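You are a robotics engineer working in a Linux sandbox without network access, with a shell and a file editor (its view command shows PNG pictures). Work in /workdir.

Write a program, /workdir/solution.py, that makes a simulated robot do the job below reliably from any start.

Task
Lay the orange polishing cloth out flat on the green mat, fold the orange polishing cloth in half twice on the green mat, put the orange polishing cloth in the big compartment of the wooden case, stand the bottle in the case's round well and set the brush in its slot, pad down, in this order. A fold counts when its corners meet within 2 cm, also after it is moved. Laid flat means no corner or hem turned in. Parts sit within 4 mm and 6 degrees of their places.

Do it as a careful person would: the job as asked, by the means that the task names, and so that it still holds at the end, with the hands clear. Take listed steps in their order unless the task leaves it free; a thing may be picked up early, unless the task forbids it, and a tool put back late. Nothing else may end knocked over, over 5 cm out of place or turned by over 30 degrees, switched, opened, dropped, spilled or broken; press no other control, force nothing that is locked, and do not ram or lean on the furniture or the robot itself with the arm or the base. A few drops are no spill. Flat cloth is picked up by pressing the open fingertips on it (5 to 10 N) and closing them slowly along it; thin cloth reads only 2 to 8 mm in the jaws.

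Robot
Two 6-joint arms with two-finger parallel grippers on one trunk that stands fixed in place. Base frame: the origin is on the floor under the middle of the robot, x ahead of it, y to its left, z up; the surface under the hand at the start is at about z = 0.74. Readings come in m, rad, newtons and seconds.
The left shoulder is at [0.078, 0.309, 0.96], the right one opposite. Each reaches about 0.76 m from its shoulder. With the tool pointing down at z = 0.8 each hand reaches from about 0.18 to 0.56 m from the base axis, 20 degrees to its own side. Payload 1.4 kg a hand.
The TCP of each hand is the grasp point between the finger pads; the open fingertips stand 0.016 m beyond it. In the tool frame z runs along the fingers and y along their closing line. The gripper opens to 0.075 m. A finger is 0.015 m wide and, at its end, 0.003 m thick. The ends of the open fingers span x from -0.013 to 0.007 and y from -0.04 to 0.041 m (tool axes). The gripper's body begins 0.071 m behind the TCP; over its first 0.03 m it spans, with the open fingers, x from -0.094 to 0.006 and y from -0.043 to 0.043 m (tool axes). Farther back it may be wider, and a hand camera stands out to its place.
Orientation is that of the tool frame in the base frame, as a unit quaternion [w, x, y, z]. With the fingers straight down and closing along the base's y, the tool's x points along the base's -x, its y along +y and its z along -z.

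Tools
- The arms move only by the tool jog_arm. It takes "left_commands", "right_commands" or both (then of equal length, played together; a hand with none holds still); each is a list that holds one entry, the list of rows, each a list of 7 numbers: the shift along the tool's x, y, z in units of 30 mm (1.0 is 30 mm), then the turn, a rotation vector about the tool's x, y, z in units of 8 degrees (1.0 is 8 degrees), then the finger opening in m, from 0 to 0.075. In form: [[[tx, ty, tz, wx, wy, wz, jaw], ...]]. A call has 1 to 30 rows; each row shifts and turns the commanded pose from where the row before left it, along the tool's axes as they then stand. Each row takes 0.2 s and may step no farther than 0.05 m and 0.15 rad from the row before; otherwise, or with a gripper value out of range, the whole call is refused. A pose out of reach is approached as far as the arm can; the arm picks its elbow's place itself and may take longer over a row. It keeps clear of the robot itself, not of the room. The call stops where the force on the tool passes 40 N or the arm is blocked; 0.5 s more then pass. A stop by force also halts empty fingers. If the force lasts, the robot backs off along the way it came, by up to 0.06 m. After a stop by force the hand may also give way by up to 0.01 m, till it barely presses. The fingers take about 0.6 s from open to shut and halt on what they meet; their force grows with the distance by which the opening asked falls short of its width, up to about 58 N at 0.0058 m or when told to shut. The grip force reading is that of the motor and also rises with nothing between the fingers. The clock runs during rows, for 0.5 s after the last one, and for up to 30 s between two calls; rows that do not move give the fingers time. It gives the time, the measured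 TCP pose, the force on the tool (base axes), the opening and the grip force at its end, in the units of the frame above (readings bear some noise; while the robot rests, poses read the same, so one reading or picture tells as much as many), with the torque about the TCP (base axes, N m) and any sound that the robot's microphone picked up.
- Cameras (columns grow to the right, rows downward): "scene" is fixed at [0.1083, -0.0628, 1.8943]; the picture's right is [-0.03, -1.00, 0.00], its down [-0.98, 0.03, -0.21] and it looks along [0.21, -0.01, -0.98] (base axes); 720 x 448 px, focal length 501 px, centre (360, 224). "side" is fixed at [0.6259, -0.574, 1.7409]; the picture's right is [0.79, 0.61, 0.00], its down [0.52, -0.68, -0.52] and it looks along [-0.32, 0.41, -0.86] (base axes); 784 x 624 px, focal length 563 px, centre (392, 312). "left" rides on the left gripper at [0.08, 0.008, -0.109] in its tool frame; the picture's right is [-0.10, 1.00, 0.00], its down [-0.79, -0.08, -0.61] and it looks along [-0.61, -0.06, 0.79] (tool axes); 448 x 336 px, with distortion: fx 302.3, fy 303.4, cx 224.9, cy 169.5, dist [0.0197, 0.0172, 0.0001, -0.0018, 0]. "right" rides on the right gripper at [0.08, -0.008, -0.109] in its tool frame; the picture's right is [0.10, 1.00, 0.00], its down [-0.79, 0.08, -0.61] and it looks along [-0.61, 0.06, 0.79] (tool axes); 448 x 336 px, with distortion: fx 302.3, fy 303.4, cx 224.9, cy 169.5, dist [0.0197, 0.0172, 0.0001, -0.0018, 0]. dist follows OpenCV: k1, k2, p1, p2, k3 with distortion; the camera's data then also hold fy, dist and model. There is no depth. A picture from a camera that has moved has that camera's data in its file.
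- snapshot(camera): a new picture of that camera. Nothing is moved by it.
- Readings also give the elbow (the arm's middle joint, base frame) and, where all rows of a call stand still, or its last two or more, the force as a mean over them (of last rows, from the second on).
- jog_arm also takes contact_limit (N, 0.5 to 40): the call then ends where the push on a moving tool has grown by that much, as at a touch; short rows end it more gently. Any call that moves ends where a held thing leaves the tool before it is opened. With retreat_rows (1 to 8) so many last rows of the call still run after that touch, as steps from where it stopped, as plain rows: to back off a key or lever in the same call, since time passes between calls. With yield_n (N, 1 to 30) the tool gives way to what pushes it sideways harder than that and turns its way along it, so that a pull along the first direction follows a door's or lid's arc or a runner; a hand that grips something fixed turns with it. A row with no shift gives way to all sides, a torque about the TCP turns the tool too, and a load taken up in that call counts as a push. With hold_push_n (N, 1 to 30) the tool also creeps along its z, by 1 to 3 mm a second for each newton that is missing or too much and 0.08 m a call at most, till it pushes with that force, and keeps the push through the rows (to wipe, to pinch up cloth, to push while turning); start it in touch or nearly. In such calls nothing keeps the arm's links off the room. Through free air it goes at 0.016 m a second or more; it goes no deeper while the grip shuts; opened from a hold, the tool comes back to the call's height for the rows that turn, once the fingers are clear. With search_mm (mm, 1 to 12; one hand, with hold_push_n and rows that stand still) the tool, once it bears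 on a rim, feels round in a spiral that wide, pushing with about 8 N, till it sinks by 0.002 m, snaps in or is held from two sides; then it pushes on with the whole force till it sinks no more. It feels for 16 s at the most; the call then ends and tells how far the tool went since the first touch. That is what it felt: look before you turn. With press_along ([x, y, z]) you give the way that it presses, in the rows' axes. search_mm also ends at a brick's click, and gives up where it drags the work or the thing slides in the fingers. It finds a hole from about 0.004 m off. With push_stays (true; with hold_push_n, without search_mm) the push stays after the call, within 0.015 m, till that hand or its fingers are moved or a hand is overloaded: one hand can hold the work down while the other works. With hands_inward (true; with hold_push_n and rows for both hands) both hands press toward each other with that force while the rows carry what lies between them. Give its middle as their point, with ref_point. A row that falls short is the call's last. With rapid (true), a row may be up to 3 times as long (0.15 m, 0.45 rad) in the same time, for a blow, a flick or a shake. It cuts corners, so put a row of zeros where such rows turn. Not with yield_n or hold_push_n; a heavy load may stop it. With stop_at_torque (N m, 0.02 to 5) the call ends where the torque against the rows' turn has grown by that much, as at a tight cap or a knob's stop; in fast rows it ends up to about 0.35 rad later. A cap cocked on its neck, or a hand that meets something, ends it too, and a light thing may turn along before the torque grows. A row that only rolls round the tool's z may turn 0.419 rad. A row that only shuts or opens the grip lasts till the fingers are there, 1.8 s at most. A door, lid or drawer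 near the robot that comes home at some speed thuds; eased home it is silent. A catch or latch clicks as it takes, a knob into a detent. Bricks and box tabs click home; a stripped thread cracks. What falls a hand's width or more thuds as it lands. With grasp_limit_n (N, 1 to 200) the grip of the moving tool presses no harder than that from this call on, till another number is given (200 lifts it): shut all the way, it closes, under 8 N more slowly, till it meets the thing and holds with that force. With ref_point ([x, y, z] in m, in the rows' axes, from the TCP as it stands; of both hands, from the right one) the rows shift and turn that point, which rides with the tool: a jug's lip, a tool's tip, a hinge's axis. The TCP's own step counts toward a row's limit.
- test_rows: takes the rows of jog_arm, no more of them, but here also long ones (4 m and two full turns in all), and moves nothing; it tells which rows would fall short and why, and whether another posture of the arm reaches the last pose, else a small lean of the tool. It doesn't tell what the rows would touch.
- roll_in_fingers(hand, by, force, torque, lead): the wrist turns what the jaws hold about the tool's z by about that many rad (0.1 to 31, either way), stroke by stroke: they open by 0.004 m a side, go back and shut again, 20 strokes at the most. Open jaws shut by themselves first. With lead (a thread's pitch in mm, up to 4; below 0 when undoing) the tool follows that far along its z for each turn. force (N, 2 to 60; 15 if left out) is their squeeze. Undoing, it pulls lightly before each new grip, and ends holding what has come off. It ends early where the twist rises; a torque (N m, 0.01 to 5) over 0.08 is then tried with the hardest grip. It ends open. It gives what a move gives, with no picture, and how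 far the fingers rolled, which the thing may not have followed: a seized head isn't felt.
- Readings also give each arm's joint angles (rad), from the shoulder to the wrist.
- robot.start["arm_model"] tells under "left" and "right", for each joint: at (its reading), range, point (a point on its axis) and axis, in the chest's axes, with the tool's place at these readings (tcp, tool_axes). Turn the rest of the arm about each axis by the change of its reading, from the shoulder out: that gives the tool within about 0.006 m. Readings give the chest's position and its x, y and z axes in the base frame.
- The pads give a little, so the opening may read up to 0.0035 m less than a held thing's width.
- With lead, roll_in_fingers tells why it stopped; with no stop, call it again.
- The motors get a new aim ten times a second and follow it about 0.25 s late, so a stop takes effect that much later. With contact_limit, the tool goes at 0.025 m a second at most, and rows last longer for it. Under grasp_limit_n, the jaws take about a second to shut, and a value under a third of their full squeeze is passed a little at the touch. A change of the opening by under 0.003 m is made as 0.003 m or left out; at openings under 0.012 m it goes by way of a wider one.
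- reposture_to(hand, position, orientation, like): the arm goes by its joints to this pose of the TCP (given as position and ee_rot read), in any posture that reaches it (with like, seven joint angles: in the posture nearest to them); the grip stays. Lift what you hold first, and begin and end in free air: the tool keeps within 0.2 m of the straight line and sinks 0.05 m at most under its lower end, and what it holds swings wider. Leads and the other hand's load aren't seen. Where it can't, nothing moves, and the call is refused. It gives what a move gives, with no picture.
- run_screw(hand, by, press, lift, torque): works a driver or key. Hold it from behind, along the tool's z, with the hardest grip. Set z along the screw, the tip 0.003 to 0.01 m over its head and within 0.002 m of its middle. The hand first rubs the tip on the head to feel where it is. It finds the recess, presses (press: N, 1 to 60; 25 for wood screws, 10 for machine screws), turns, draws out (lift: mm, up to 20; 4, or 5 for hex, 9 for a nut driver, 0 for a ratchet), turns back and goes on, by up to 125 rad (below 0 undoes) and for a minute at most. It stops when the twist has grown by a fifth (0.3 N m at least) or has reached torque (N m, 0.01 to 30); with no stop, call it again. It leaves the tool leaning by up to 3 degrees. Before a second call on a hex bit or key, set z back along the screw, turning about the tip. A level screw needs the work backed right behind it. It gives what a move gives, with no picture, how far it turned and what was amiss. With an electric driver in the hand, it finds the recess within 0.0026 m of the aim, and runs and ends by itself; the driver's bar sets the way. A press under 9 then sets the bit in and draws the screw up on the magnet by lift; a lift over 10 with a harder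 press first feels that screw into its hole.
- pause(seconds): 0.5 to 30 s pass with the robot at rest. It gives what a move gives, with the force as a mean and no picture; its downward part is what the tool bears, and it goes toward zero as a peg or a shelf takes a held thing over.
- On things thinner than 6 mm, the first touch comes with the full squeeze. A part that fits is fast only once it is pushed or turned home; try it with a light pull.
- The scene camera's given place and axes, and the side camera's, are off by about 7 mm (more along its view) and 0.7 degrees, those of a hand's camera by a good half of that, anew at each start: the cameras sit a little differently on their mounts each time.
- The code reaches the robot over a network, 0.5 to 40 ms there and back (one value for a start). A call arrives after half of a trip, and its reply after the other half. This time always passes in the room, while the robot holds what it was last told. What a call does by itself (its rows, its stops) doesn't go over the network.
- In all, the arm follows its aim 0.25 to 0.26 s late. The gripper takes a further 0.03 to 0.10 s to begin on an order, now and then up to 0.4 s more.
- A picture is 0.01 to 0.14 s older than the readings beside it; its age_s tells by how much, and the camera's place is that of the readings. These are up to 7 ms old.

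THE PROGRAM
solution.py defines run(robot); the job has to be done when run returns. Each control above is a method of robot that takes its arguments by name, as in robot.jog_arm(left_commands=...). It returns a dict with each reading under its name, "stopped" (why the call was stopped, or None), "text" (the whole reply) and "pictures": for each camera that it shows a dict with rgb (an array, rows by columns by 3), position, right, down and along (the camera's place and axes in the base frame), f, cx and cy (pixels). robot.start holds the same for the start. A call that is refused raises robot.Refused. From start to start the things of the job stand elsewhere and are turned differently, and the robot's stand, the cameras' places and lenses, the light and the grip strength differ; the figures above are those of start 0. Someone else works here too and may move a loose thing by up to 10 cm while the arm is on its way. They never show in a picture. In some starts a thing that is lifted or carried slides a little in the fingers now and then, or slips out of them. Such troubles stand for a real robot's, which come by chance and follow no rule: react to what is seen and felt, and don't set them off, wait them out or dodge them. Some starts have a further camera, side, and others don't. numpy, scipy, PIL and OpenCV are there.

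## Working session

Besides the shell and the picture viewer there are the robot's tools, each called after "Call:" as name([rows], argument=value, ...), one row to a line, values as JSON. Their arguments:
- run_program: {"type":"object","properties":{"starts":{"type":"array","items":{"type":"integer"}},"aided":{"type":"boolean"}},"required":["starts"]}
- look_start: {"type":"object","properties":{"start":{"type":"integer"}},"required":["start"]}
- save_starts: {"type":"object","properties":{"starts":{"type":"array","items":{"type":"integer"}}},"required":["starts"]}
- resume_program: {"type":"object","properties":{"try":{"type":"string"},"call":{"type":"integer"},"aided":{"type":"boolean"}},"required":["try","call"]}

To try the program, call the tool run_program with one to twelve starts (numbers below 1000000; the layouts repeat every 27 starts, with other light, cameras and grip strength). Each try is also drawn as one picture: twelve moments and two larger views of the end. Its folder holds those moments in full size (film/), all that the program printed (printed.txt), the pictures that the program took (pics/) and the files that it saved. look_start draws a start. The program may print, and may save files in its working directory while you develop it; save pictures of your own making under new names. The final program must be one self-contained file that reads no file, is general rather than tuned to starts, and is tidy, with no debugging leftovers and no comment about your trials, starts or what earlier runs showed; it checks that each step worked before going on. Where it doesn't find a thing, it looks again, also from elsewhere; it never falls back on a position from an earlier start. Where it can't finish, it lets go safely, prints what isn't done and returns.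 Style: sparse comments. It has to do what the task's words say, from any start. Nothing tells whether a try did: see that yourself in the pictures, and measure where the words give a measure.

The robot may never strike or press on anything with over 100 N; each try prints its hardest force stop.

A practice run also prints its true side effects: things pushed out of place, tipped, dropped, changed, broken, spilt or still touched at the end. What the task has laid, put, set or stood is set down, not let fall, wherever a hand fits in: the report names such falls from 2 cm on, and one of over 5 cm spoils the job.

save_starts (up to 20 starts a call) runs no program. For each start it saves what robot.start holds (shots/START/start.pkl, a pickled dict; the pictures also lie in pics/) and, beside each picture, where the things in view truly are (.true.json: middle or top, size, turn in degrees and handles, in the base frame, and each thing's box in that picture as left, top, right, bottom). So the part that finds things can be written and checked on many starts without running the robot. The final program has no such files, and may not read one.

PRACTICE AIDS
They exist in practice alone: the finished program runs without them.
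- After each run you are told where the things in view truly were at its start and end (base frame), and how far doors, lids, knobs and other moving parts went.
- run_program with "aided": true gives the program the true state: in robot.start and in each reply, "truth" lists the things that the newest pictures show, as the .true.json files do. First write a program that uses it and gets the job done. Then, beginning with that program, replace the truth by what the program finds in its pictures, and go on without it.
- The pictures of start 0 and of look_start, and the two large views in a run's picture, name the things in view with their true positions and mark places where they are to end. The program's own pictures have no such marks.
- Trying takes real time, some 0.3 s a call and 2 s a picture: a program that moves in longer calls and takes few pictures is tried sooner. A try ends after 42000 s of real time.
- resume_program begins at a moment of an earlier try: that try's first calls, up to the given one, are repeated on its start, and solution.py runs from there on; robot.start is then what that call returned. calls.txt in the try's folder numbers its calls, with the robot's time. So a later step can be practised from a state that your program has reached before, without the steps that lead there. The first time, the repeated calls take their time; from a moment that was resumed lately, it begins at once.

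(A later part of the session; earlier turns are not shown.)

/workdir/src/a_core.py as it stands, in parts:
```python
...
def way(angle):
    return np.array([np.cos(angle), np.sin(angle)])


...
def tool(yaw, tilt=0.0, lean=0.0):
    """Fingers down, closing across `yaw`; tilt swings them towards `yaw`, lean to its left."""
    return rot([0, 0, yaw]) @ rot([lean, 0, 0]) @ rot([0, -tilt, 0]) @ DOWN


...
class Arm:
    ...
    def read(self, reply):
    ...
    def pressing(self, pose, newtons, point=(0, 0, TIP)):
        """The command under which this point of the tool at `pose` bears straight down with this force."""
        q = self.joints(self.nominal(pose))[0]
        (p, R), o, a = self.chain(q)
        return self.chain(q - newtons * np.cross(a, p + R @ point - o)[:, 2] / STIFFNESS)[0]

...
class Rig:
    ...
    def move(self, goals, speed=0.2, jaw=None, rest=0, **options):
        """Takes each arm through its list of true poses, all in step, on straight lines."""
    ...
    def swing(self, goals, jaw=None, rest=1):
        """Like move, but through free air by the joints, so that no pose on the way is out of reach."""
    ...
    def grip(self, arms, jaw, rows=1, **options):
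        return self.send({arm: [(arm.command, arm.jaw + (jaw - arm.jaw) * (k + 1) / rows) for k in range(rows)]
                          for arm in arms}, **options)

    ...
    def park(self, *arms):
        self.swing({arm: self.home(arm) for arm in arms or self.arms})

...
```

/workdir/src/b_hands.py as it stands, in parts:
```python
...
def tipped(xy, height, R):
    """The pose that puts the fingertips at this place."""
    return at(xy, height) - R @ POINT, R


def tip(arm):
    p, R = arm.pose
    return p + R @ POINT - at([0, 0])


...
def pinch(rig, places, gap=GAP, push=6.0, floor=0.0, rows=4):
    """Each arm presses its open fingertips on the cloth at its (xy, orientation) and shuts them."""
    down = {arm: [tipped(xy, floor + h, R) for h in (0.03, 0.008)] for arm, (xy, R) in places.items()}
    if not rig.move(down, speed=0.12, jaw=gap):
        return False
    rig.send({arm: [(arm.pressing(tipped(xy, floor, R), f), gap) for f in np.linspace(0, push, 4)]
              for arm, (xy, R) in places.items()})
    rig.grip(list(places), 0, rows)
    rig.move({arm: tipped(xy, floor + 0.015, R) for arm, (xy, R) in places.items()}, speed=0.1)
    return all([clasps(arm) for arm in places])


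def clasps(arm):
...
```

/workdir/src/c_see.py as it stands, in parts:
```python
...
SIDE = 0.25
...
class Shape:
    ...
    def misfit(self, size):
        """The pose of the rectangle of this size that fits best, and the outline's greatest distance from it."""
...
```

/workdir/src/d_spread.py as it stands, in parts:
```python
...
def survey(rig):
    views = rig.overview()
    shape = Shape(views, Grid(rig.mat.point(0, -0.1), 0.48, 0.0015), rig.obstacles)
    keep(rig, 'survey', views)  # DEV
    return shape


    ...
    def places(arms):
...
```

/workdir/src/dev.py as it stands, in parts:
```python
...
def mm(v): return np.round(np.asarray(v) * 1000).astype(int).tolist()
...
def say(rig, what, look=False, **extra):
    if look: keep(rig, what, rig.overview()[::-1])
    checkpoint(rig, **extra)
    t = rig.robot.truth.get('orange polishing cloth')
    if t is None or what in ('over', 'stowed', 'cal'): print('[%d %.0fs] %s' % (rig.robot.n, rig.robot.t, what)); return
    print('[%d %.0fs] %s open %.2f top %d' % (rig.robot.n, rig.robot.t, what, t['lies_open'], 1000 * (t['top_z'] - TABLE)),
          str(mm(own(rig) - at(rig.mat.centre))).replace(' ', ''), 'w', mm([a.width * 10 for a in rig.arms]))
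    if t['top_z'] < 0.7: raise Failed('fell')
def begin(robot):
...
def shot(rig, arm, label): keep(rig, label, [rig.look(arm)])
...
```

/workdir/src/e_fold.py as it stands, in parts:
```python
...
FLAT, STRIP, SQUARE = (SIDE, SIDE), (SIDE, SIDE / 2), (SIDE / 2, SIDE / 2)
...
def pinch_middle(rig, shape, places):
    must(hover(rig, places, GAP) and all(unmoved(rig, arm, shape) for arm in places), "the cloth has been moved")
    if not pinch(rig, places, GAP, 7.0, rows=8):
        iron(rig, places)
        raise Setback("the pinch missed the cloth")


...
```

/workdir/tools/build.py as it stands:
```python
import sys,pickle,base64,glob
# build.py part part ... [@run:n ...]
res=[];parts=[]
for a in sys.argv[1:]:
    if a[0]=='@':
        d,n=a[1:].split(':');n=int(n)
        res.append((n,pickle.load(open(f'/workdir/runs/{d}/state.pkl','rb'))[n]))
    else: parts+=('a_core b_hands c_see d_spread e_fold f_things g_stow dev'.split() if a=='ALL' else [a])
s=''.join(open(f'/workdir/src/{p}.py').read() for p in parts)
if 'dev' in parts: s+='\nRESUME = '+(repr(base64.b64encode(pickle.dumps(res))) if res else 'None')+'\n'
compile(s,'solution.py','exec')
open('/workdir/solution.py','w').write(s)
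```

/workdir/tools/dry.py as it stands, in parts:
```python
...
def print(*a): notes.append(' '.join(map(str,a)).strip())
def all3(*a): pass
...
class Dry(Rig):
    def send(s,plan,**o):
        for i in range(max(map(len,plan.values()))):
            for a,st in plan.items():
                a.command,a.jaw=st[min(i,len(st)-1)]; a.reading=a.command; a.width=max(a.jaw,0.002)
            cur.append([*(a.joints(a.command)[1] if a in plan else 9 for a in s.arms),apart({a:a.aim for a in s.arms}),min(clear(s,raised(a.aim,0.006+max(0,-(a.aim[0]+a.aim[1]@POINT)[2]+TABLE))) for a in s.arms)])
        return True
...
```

View /workdir/view/t.png

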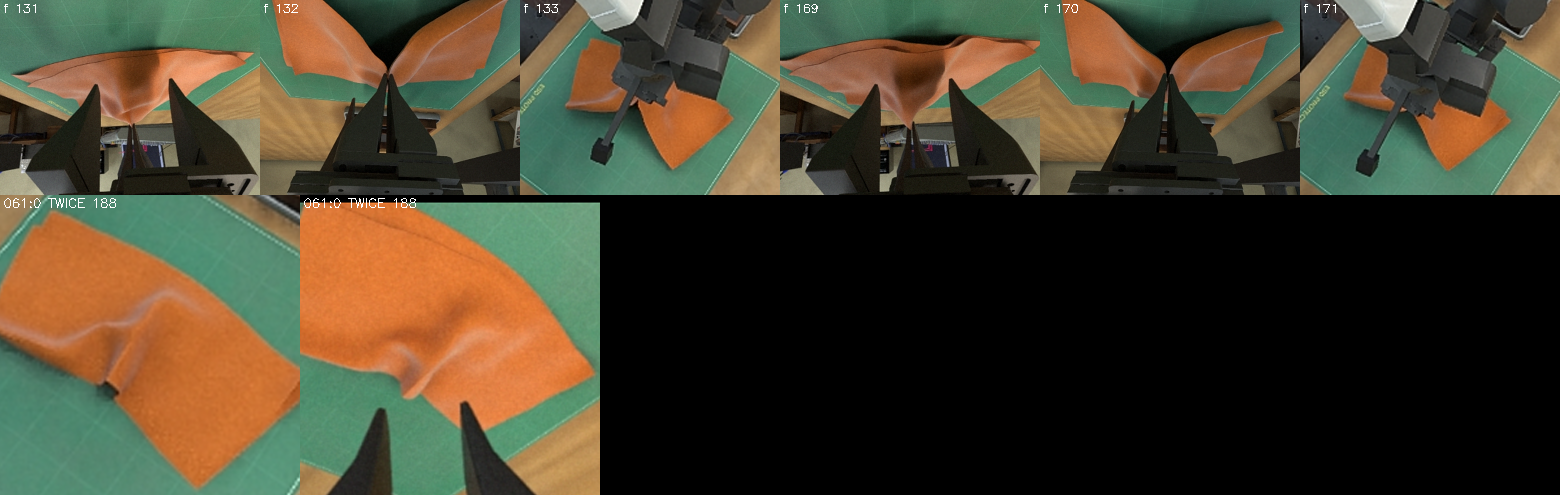

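```bash
cd /workdir && grep -E "^\[(8[5-9]|9[0-9]) " runs/038_start0/log.txt | cut -c1-170; grep -l pinched1 runs/*/log.txt | while read f; do echo $f; grep -E "tool |pinched1|hang1|down1|ONCE|once" $f | cut -c1-150; done; sed -n 1,60p runs/061_start0/calls.txt | cut -c1-120 | head -30; ls runs/061_start0
```

```text
[90 141s] free area 0.96 stray 8 open 0.93 top 16 [[-110,169,6],[-136,-83,2],[118,-84,9],[112,159,4]] w [251, 251]
[90 141s]   stretch misfit 15 moves 29 open 0.93 top 16 [[-110,169,6],[-136,-83,2],[118,-84,9],[112,159,4]] w [251, 251]
[97 152s]   stretch misfit 5 moves 11 open 0.96 top 12 [[-136,162,6],[-134,-84,1],[118,-85,12],[112,159,4]] w [0, 0]
[97 152s] FLAT open 0.96 top 12 [[-136,162,6],[-134,-84,1],[118,-85,12],[112,159,4]] w [0, 0]
runs/036_start8/log.txt
   tool left yaw -1.58 tilt 0.15
   tool right yaw 1.56 tilt 0.15
[151 251s] pinched1 open 0.85 top 28 [[-111,162,2],[105,150,1],[91,-103,1],[-115,-94,1]] w [19, 19]
[154 254s] hang1 open 0.12 top 142 [[61,166,14],[65,159,18],[48,-83,22],[40,-87,15]] w [19, 19]
[163 271s] ONCE open 0.51 top 12 [[37,162,1],[38,157,3],[31,-96,1],[35,-94,1]] w [295, 304]
   tool left yaw -0.02 tilt 0.00
   tool left yaw 0.03 tilt 0.00
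runs/038_start0/log.txt
   tool left yaw -1.57 tilt 0.20
   tool right yaw 1.57 tilt 0.15
[104 178s] pinched1 open 0.83 top 27 [[-116,168,5],[-116,-85,1],[97,-85,12],[74,160,4]] w [19, 19]
[107 182s] hang1 open 0.13 top 144 [[57,165,17],[52,-89,13],[61,-85,15],[67,153,38]] w [19, 19]
[116 196s] ONCE open 0.51 top 16 [[40,160,1],[35,-93,1],[37,-90,11],[20,156,6]] w [296, 296]
   tool right yaw -0.01 tilt 0.00
   tool left yaw 0.22 tilt 0.40
runs/038_start1/log.txt
   tool left yaw -1.43 tilt 0.45
   tool right yaw 1.56 tilt 0.15
[197 331s] pinched1 open 0.78 top 22 [[-110,159,1],[85,149,1],[81,-106,5],[-109,-96,1]] w [20, 20]
[200 335s] hang1 open 0.16 top 142 [[41,162,1],[69,151,28],[66,-103,44],[62,-91,19]] w [20, 20]
[209 351s] ONCE open 0.49 top 26 [[31,171,1],[24,156,2],[21,-94,9],[35,-79,12]] w [296, 296]
   tool right yaw -0.01 tilt 0.05
   tool left yaw -0.08 tilt 0.55
runs/038_start14/log.txt
   no tool left [-86, -77]
   no tool left [-104, -87]
   no tool left [-93, -78]
   tool left yaw -1.54 tilt 0.15
   tool right yaw 1.60 tilt 0.15
[165 261s] pinched1 open 0.86 top 27 [[89,170,10],[99,-79,1],[-115,-93,1],[-125,164,1]] w [19, 19]
[168 265s] hang1 open 0.17 top 138 [[90,161,23],[75,-88,14],[61,-94,7],[50,161,13]] w [19, 19]
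[177 281s] ONCE open 0.49 top 13 [[38,160,13],[40,-88,1],[39,-93,1],[40,163,1]] w [296, 296]
   tool left yaw 0.00 tilt 0.40
   tool left yaw 0.02 tilt 0.25
runs/038_start17/log.txt
   tool left yaw -1.56 tilt 0.15
   tool right yaw 1.59 tilt 0.15
[120 209s] pinched1 open 0.86 top 28 [[102,164,8],[-111,162,9],[-112,-91,1],[103,-86,4]] w [18, 18]
[123 212s] hang1 open 0.11 top 141 [[77,164,19],[48,162,18],[58,-89,8],[72,-86,15]] w [18, 18]
[132 230s] ONCE open 0.52 top 13 [[45,158,13],[41,161,1],[41,-94,1],[40,-91,5]] w [297, 297]
   tool left yaw -0.00 tilt 0.30
   tool left yaw 0.18 tilt 0.15
runs/038_start2/log.txt
   no tool right [-20, 12]
   tool left yaw -1.57 tilt 0.15
   tool right yaw 1.58 tilt 0.15
[337 618s] pinched1 open 0.83 top 25 [[-114,-124,1],[98,-121,1],[91,132,15],[-116,129,1]] w [19, 19]
[340 621s] hang1 open 0.14 top 142 [[66,-128,19],[78,-124,24],[79,127,18],[58,123,5]] w [19, 19]
[349 638s] ONCE open 0.49 top 19 [[31,-124,6],[38,-118,1],[30,134,19],[37,129,2]] w [298, 295]
   tool left yaw 0.02 tilt 0.30
   tool left yaw -0.18 tilt 0.15
runs/038_start9/log.txt
   no tool right [-14, 12]
   tool left yaw -1.45 tilt 0.45
   tool right yaw 1.55 tilt 0.15
[214 370s] pinched1 open 0.81 top 27 [[92,-96,11],[99,154,1],[-98,173,7],[-121,-79,1]] w [17, 20]
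[217 373s] hang1 open 0.12 top 140 [[76,-85,17],[74,162,32],[57,168,14],[57,-87,14]] w [17, 20]
[226 389s] ONCE open 0.49 top 32 [[38,-85,14],[27,164,2],[39,164,1],[35,-90,1]] w [304, 299]
   tool right yaw -0.03 tilt 0.10
   tool left yaw 0.11 tilt 0.50
runs/044_start8/log.txt
   tool left yaw -1.58 tilt 0.15
   tool right yaw 1.56 tilt 0.15
[158 263s] pinched1 open 0.84 top 29 [[-112,162,2],[103,145,1],[80,-107,1],[-116,-93,1]] w [19, 19]
[162 267s] hang1 open 0.12 top 141 [[51,124,14],[56,109,17],[24,-132,35],[28,-128,14]] w [19, 19]
[171 282s] ONCE open 0.53 top 11 [[29,121,1],[27,107,3],[9,-142,1],[24,-134,3]] w [304, 304]
runs/051_start17/log.txt
   tool left yaw -1.56 tilt 0.15
   tool right yaw -1.41 tilt 0.00
[123 210s] pinched1 open 0.85 top 26 [[100,163,8],[-114,160,9],[-108,-93,2],[103,-85,4]] w [18, 21]
[125 216s] hang1 open 0.13 top 177 [[-130,86,37],[-130,62,42],[123,62,59],[118,73,57]] w [18, 21]
[134 231s] ONCE open 0.29 top 33 [[-145,75,1],[-150,54,1],[100,71,1],[103,67,2]] w [297, 299]
runs/052_start17/log.txt
   tool left yaw -1.56 tilt 0.15
   tool right yaw -1.41 tilt 0.00
[123 205s] pinched1 open 0.84 top 29 [[99,164,7],[-112,161,9],[-108,-92,2],[103,-85,4]] w [18, 18]
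[125 212s] hang1 open 0.14 top 178 [[-117,80,40],[-121,51,52],[120,74,61],[115,81,59]] w [18, 18]
[134 231s] ONCE open 0.48 top 33 [[-136,55,5],[-120,17,1],[118,28,1],[114,45,4]] w [297, 297]
runs/053_start17/log.txt
   tool left yaw -1.56 tilt 0.15
   tool right yaw -1.41 tilt 0.00
[123 206s] pinched1 open 0.85 top 27 [[100,164,8],[-114,160,9],[-109,-93,1],[103,-86,4]] w [18, 18]
[125 213s] hang1 open 0.13 top 164 [[-115,105,26],[-121,76,39],[123,99,46],[117,109,46]] w [18, 18]
[129 216s] down1 open 0.45 top 32 [[-135,31,14],[-118,13,1],[121,32,1],[117,34,5]] w [18, 18]
[140 233s] ONCE open 0.51 top 17 [[-131,29,17],[-118,13,1],[121,33,1],[116,31,6]] w [196, 198]
runs/054_start17/log.txt
   tool left yaw -1.56 tilt 0.15
   tool right yaw -1.41 tilt 0.00
[123 205s] pinched1 open 0.84 top 28 [[100,164,7],[-112,161,9],[-108,-93,2],[103,-85,4]] w [18, 18]
[125 213s] hang1 open 0.13 top 161 [[-119,113,25],[-117,76,37],[120,100,44],[114,109,43]] w [18, 18]
[129 216s] down1 open 0.44 top 32 [[-135,37,6],[-129,28,1],[121,30,1],[117,33,4]] w [18, 18]
[140 232s] ONCE open 0.51 top 11 [[-131,36,11],[-129,29,1],[122,30,1],[119,27,6]] w [196, 200]
   ! stopped 156 stopped in row 5 (right hand): the force on the tool passed its limit at 60 N (the readings are from after the stop) (hand on the oth
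runs/061_start0/log.txt
   tool left -1.57 0.25
   tool right -1.57 0.00
[110 176s] pinched1 open 0.82 top 25 [[-106,172,6],[-117,-82,1],[100,-80,12],[82,167,4]] w [19, 19]
[112 184s] hang1 open 0.12 top 160 [[-128,175,19],[125,179,34],[113,201,38],[-129,209,51]] w [19, 19]
[113 187s] down1 open 0.47 top 32 [[-132,111,1],[124,131,1],[109,131,13],[-133,86,5]] w [19, 19]
[120 198s] fold_once [69, 6, 70] open 0.51 top 16 [[-130,113,1],[125,130,1],[111,130,12],[-133,87,5]] w [258, 251]
1 2.3 s jog_arm
2 2.3 s snapshot
3 2.3 s snapshot
4 7.0 s jog_arm
5 7.0 s snapshot
6 8.7 s jog_arm
7 8.7 s snapshot
8 10.6 s jog_arm
9 10.6 s snapshot
10 12.1 s jog_arm
11 12.1 s snapshot
12 13.7 s jog_arm
13 13.7 s snapshot
14 15.2 s jog_arm
15 15.2 s snapshot
16 16.5 s jog_arm
17 16.5 s snapshot
18 18.0 s jog_arm
19 18.0 s snapshot
20 22.4 s jog_arm
21 26.1 s jog_arm
22 26.1 s snapshot
23 27.4 s jog_arm
24 27.4 s snapshot
25 29.2 s jog_arm
26 29.2 s snapshot
27 30.9 s jog_arm
28 30.9 s snapshot
29 34.6 s jog_arm
30 34.6 s snapshot
calls.txt
d001.pkl
d002.pkl
d003.pkl
d004.pkl
d005.pkl
d006.pkl
d007.pkl
d008.pkl
d009.pkl
d010.pkl
d011.pkl
d012.pkl
film
film.png
log.txt
pics
printed.txt
solution.py
state.pkl
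```

```bash
cd /workdir && cut -c1-170 runs/058_start17/log.txt; cat tools/raw.py tools/cl.py
```

```text
[153 250s] ridge open 0.40 top 68 [[-108,13,12],[-108,10,1],[104,7,1],[98,4,5]] w [596, 21]
[157 253s] both open 0.36 top 68 [[-102,15,13],[-102,12,1],[81,19,1],[81,13,3]] w [30, 21]
   ok True 47 [123, 122] [0.12 0.35]
[161 255s] hang open 0.09 top 139 [[-18,25,15],[1,20,11],[6,24,8],[20,23,21]] w [30, 21]
   ok True 47 [56, 56] [0.17 0.36]
[165 258s] half open 0.21 top 72 [[-19,22,1],[17,21,1],[21,34,1],[16,31,3]] w [30, 21]
   ok True 47 [16, 13] [0.54 0.64]
[169 260s] down open 0.24 top 32 [[-26,27,1],[-20,23,2],[-19,32,2],[-25,29,6]] w [30, 21]
   ok True 47 [67, 67] [0.63 0.5 ]
   ok True 167 [122, 118] [0.47 0.57]
[178 276s] TWICE open 0.27 top 15 [[-26,27,1],[-19,23,2],[-18,32,2],[-24,29,6]] w [239, 239]
   SPREAD 9
import sys,glob,pickle,os,numpy as np,cv2
# raw.py run labels(comma) cols W [first last] : hand pictures, cropped round the fingers
d,labs,cols,W=sys.argv[1],sys.argv[2].split(','),int(sys.argv[3]),int(sys.argv[4])
ims=[]
for f in sorted(glob.glob(d+'/d0*.pkl')+glob.glob(d+'/d1*.pkl')):
    r=pickle.load(open(f,'rb'))
    if r['label'] in labs:
        im=r['views'][0]['rgb']
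        if os.environ.get('CROP','1')=='1' and im.shape[0]==336: im=im[40:250,105:345]
        if im.shape[0]>336:
            import sys; sys.path.insert(0,'/workdir/tools')
            from drawshape import mkview
            u=mkview(r['views'][0]).project(np.array(r['truth']['orange polishing cloth']['centre'])[None])[0].astype(int)
            im=np.pad(im,((100,100),(100,100),(0,0)))[u[1]+100-70:u[1]+100+70,u[0]+100-80:u[0]+100+80] if os.environ.get('CROP','1')=='1' else np.pad(im,((100,100),(100,100),(0,0)))[u[1]+100-75:u[1]+100+75,u[0]:u[0]+200]
        im=cv2.resize(im,(W,int(W*im.shape[0]/im.shape[1])),interpolation=cv2.INTER_CUBIC)[...,::-1].copy()
        cv2.putText(im,'%s %d'%(r['label'],r['n']),(3,12),0,0.4,(255,255,255),1)
        ims.append(im)
if len(sys.argv)>5: ims=ims[int(sys.argv[5]):int(sys.argv[6])]
while len(ims)%cols: ims.append(np.zeros_like(ims[0]))
cv2.imwrite('/workdir/view/t.png',np.vstack([np.hstack(ims[i:i+cols]) for i in range(0,len(ims),cols)]))
import sys,glob,pickle,os,numpy as np,cv2
sys.path.insert(0,'/workdir/tools')
from drawshape import mkview, Mat, at
# cl.py labels W run.. : for each kept set, all views cropped round the cloth (one row each)
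labs,W=sys.argv[1].split(','),int(sys.argv[2]);ims=[];H=float(os.environ.get('H',0.12));cols=int(os.environ.get('C',4))
VS=[int(x) for x in os.environ.get('V','0,2').split(',')]
for d in sys.argv[3:]:
    for f in sorted(glob.glob(d+'/d[0-9]*.pkl')):
        r=pickle.load(open(f,'rb'))
        if r['label'].split()[0] not in labs: continue
        t=r['truth']['orange polishing cloth'];c=np.array(t.get('centre',t.get('middle')))
        for i in VS:
            v=mkview(r['views'][min(i,len(r['views'])-1)])
            u=v.project(c[None])[0];h=H*v.K[0,0]/np.linalg.norm(c-v.pos)
            M=np.array([[W/2/h,0,W/2-u[0]*W/2/h],[0,W/2/h,W/2-u[1]*W/2/h]])
            im=cv2.warpAffine(v.rgb,M,(W,W),flags=cv2.INTER_CUBIC)[...,::-1].copy()
            if os.environ.get('D'):
                for p in v.project(r['own']): cv2.circle(im,tuple(int(x) for x in M@[*p,1]),2,(255,0,0),-1)
            cv2.putText(im,'%s %s %d'%(d.rstrip('/').split('/')[-1].replace('_start',':'),r['label'],r['n']),(3,12),0,0.42,(255,255,255),1)
            ims.append(im)
if os.environ.get('S'): a,b=os.environ['S'].split(':');ims=ims[int(a):int(b)]
cols=min(cols,len(ims))
while len(ims)%cols: ims.append(np.zeros_like(ims[0]))
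cv2.imwrite('/workdir/view/t.png',np.vstack([np.hstack(ims[i:i+cols]) for i in range(0,len(ims),cols)]))
```

```bash
cd /workdir && python3 - <<'E'
p='/workdir/src/b_hands.py'; s=open(p).read()
s=s.replace('''        return False
    rig.send({arm: [(arm.pressing(tipped(xy, floor, R), f), gap) for f in np.linspace(0, push, 4)]
              for arm, (xy, R) in places.items()})
    rig.grip(list(places), 0, rows)
''','''        return False
    offs = [[mm(tip(a) - [*xy, 0]) for a, (xy, R) in places.items()]]  # DEV
    rig.send({arm: [(arm.pressing(tipped(xy, floor, R), f), gap) for f in np.linspace(0, push, 4)]
              for arm, (xy, R) in places.items()})
    offs += [[mm(tip(a) - [*xy, 0]) for a, (xy, R) in places.items()]]  # DEV
    rig.grip(list(places), 0, rows)
    if rows > 6: print('   offs', str(offs + [[mm(tip(a) - [*xy, 0]) for a, (xy, R) in places.items()]]).replace(' ', ''), [mm(xy - rig.mat.centre) for xy, R in places.values()])  # DEV
''')
open(p,'w').write(s)
E
cat > src/exp41.py <<'E'
def main(robot):
    global LIMIT
    LIMIT = 3000
    rig = begin(robot)
    rig.park()
    shape = survey(rig)
    left, right, mat = rig.left, rig.right, rig.mat
    centre, yaw, _ = shape.misfit(STRIP)
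    ahead, across = way(yaw), way(yaw + np.pi / 2)
    crease = centre - across * (SIDE / 4 - 0.008)
    spot = crease + 0.09 * across
    pinch_middle(rig, shape, {right: (crease, tool(yaw + np.pi / 2, 0.3))})
    say(rig, 'pinched')
    rig.move({right: tipped(crease, 0.03, tool(yaw + np.pi / 2, 0.55))}, speed=0.08)
    rig.swing({left: tipped(spot + 0.05 * across, 0.06, tool(yaw - np.pi / 2, 0.75))}, jaw=0.075)
    for h, t in ((0.03, 0.55), (0.04, 0.75), (0.05, 0.9), (0.06, 1.0)):
        rig.move({right: tipped(crease, h, tool(yaw + np.pi / 2, t))}, speed=0.08, rest=1)
        all3(rig, 'f'); say(rig, 'h %.3f t %.2f' % (h, t))
E
python3 tools/build.py ALL exp41 @061_start0:120; grep -n "" runs/061_start0/calls.txt | sed -n '116,124p'
```

```text
116:116 191.9 s jog_arm
117:117 193.0 s jog_arm
118:118 197.7 s jog_arm
119:119 197.7 s snapshot
120:120 197.7 s snapshot
121:121 201.8 s jog_arm
122:122 201.8 s snapshot
123:123 203.3 s jog_arm
124:124 204.8 s jog_arm
```

Call:
resume_program(try="061_start0", call=120, aided=true)

```text
start 0: the program ran to its end; ended at 220 s after 27 calls; force stops 0; side effects: care cloth is still touched; picture: runs/062_start0/film.png
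truly, at the start (base frame, m): orange polishing cloth middle [0.447, -0.444, 0.756], its own corners [[0.411, -0.342, 0.741], [0.452, -0.416, 0.741], [0.53, -0.51, 0.741], [0.487, -0.414, 0.741]], 26% lying open; green mat top [0.475, -0.155, 0.74], turned -90.0 degrees; big compartment of the wooden case top [0.435, 0.198, 0.75], turned -90.0 degrees; cleaner bottle middle [0.5, 0.435, 0.789], turned -43.0 degrees; record brush middle [0.399, 0.332, 0.76], turned -81.0 degrees; cleaning job tray middle [0.435, 0.21, 0.747], turned -90.0 degrees; wooden case middle [0.435, 0.168, 0.758], turned -90.0 degrees
truly, at the end (base frame, m): orange polishing cloth middle [0.474, -0.113, 0.762], its own corners [[0.361, -0.072, 0.741], [0.594, -0.07, 0.741], [0.577, -0.065, 0.749], [0.363, -0.098, 0.745]], 40% lying open; big compartment of the wooden case top [0.435, 0.198, 0.75], turned -90.0 degrees; cleaner bottle middle [0.5, 0.435, 0.789], turned -43.0 degrees; record brush middle [0.399, 0.332, 0.76], turned -81.0 degrees; wooden case middle [0.435, 0.168, 0.758], turned -90.0 degrees; cleaning job tray middle [0.435, 0.21, 0.747], turned -90.0 degrees
truly, parts that move: channel one fader slides from 0 (shut) to 70 (open) mm: 0 at the start, 0 to 0 on the way, 0 at the end
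```

```bash
cd /workdir && d=$(ls -d runs/* | tail -1); cut -c1-170 $d/log.txt; CROP=0 python3 tools/raw.py $d f 6 260
```

```text
   unmoved right 4
   offs [[[1,3,11]],[[-1,0,1]],[[-1,0,1]]] [[3, 7]]
[129 210s] pinched open 0.48 top 21 [[-127,98,1],[127,101,1],[116,103,11],[-129,71,5]] w [258, 19]
[135 216s] h 0.030 t 0.55 open 0.47 top 41 [[-127,97,1],[127,100,1],[116,102,12],[-129,71,5]] w [749, 19]
[139 218s] h 0.040 t 0.75 open 0.46 top 56 [[-126,94,1],[126,97,1],[112,99,13],[-127,68,5]] w [749, 19]
[143 219s] h 0.050 t 0.90 open 0.43 top 72 [[-120,87,1],[123,91,1],[107,94,11],[-120,60,5]] w [749, 19]
[147 220s] h 0.060 t 1.00 open 0.40 top 83 [[-114,83,1],[119,85,1],[102,90,9],[-112,57,5]] w [749, 19]
```

View /workdir/view/t.png

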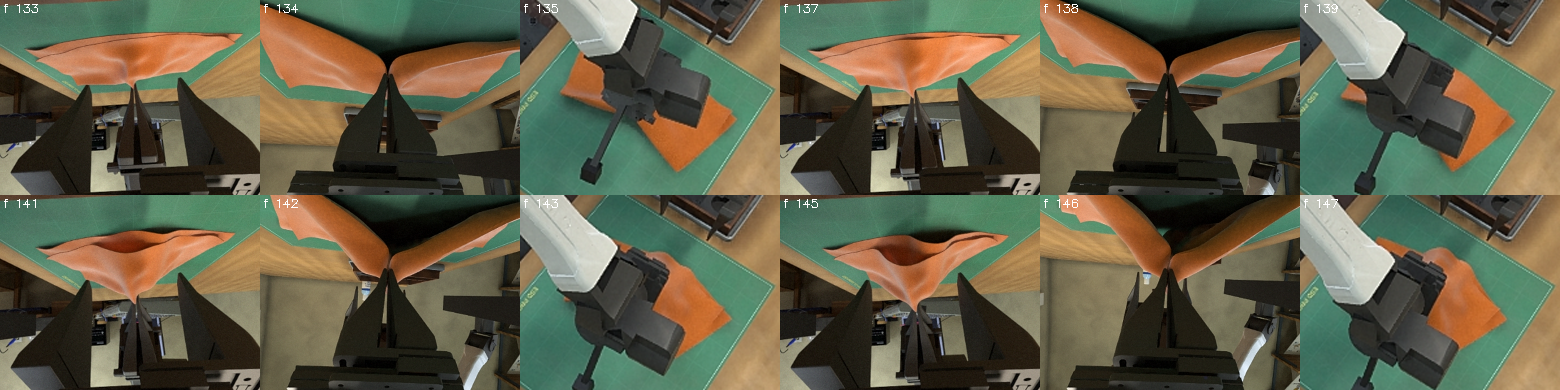

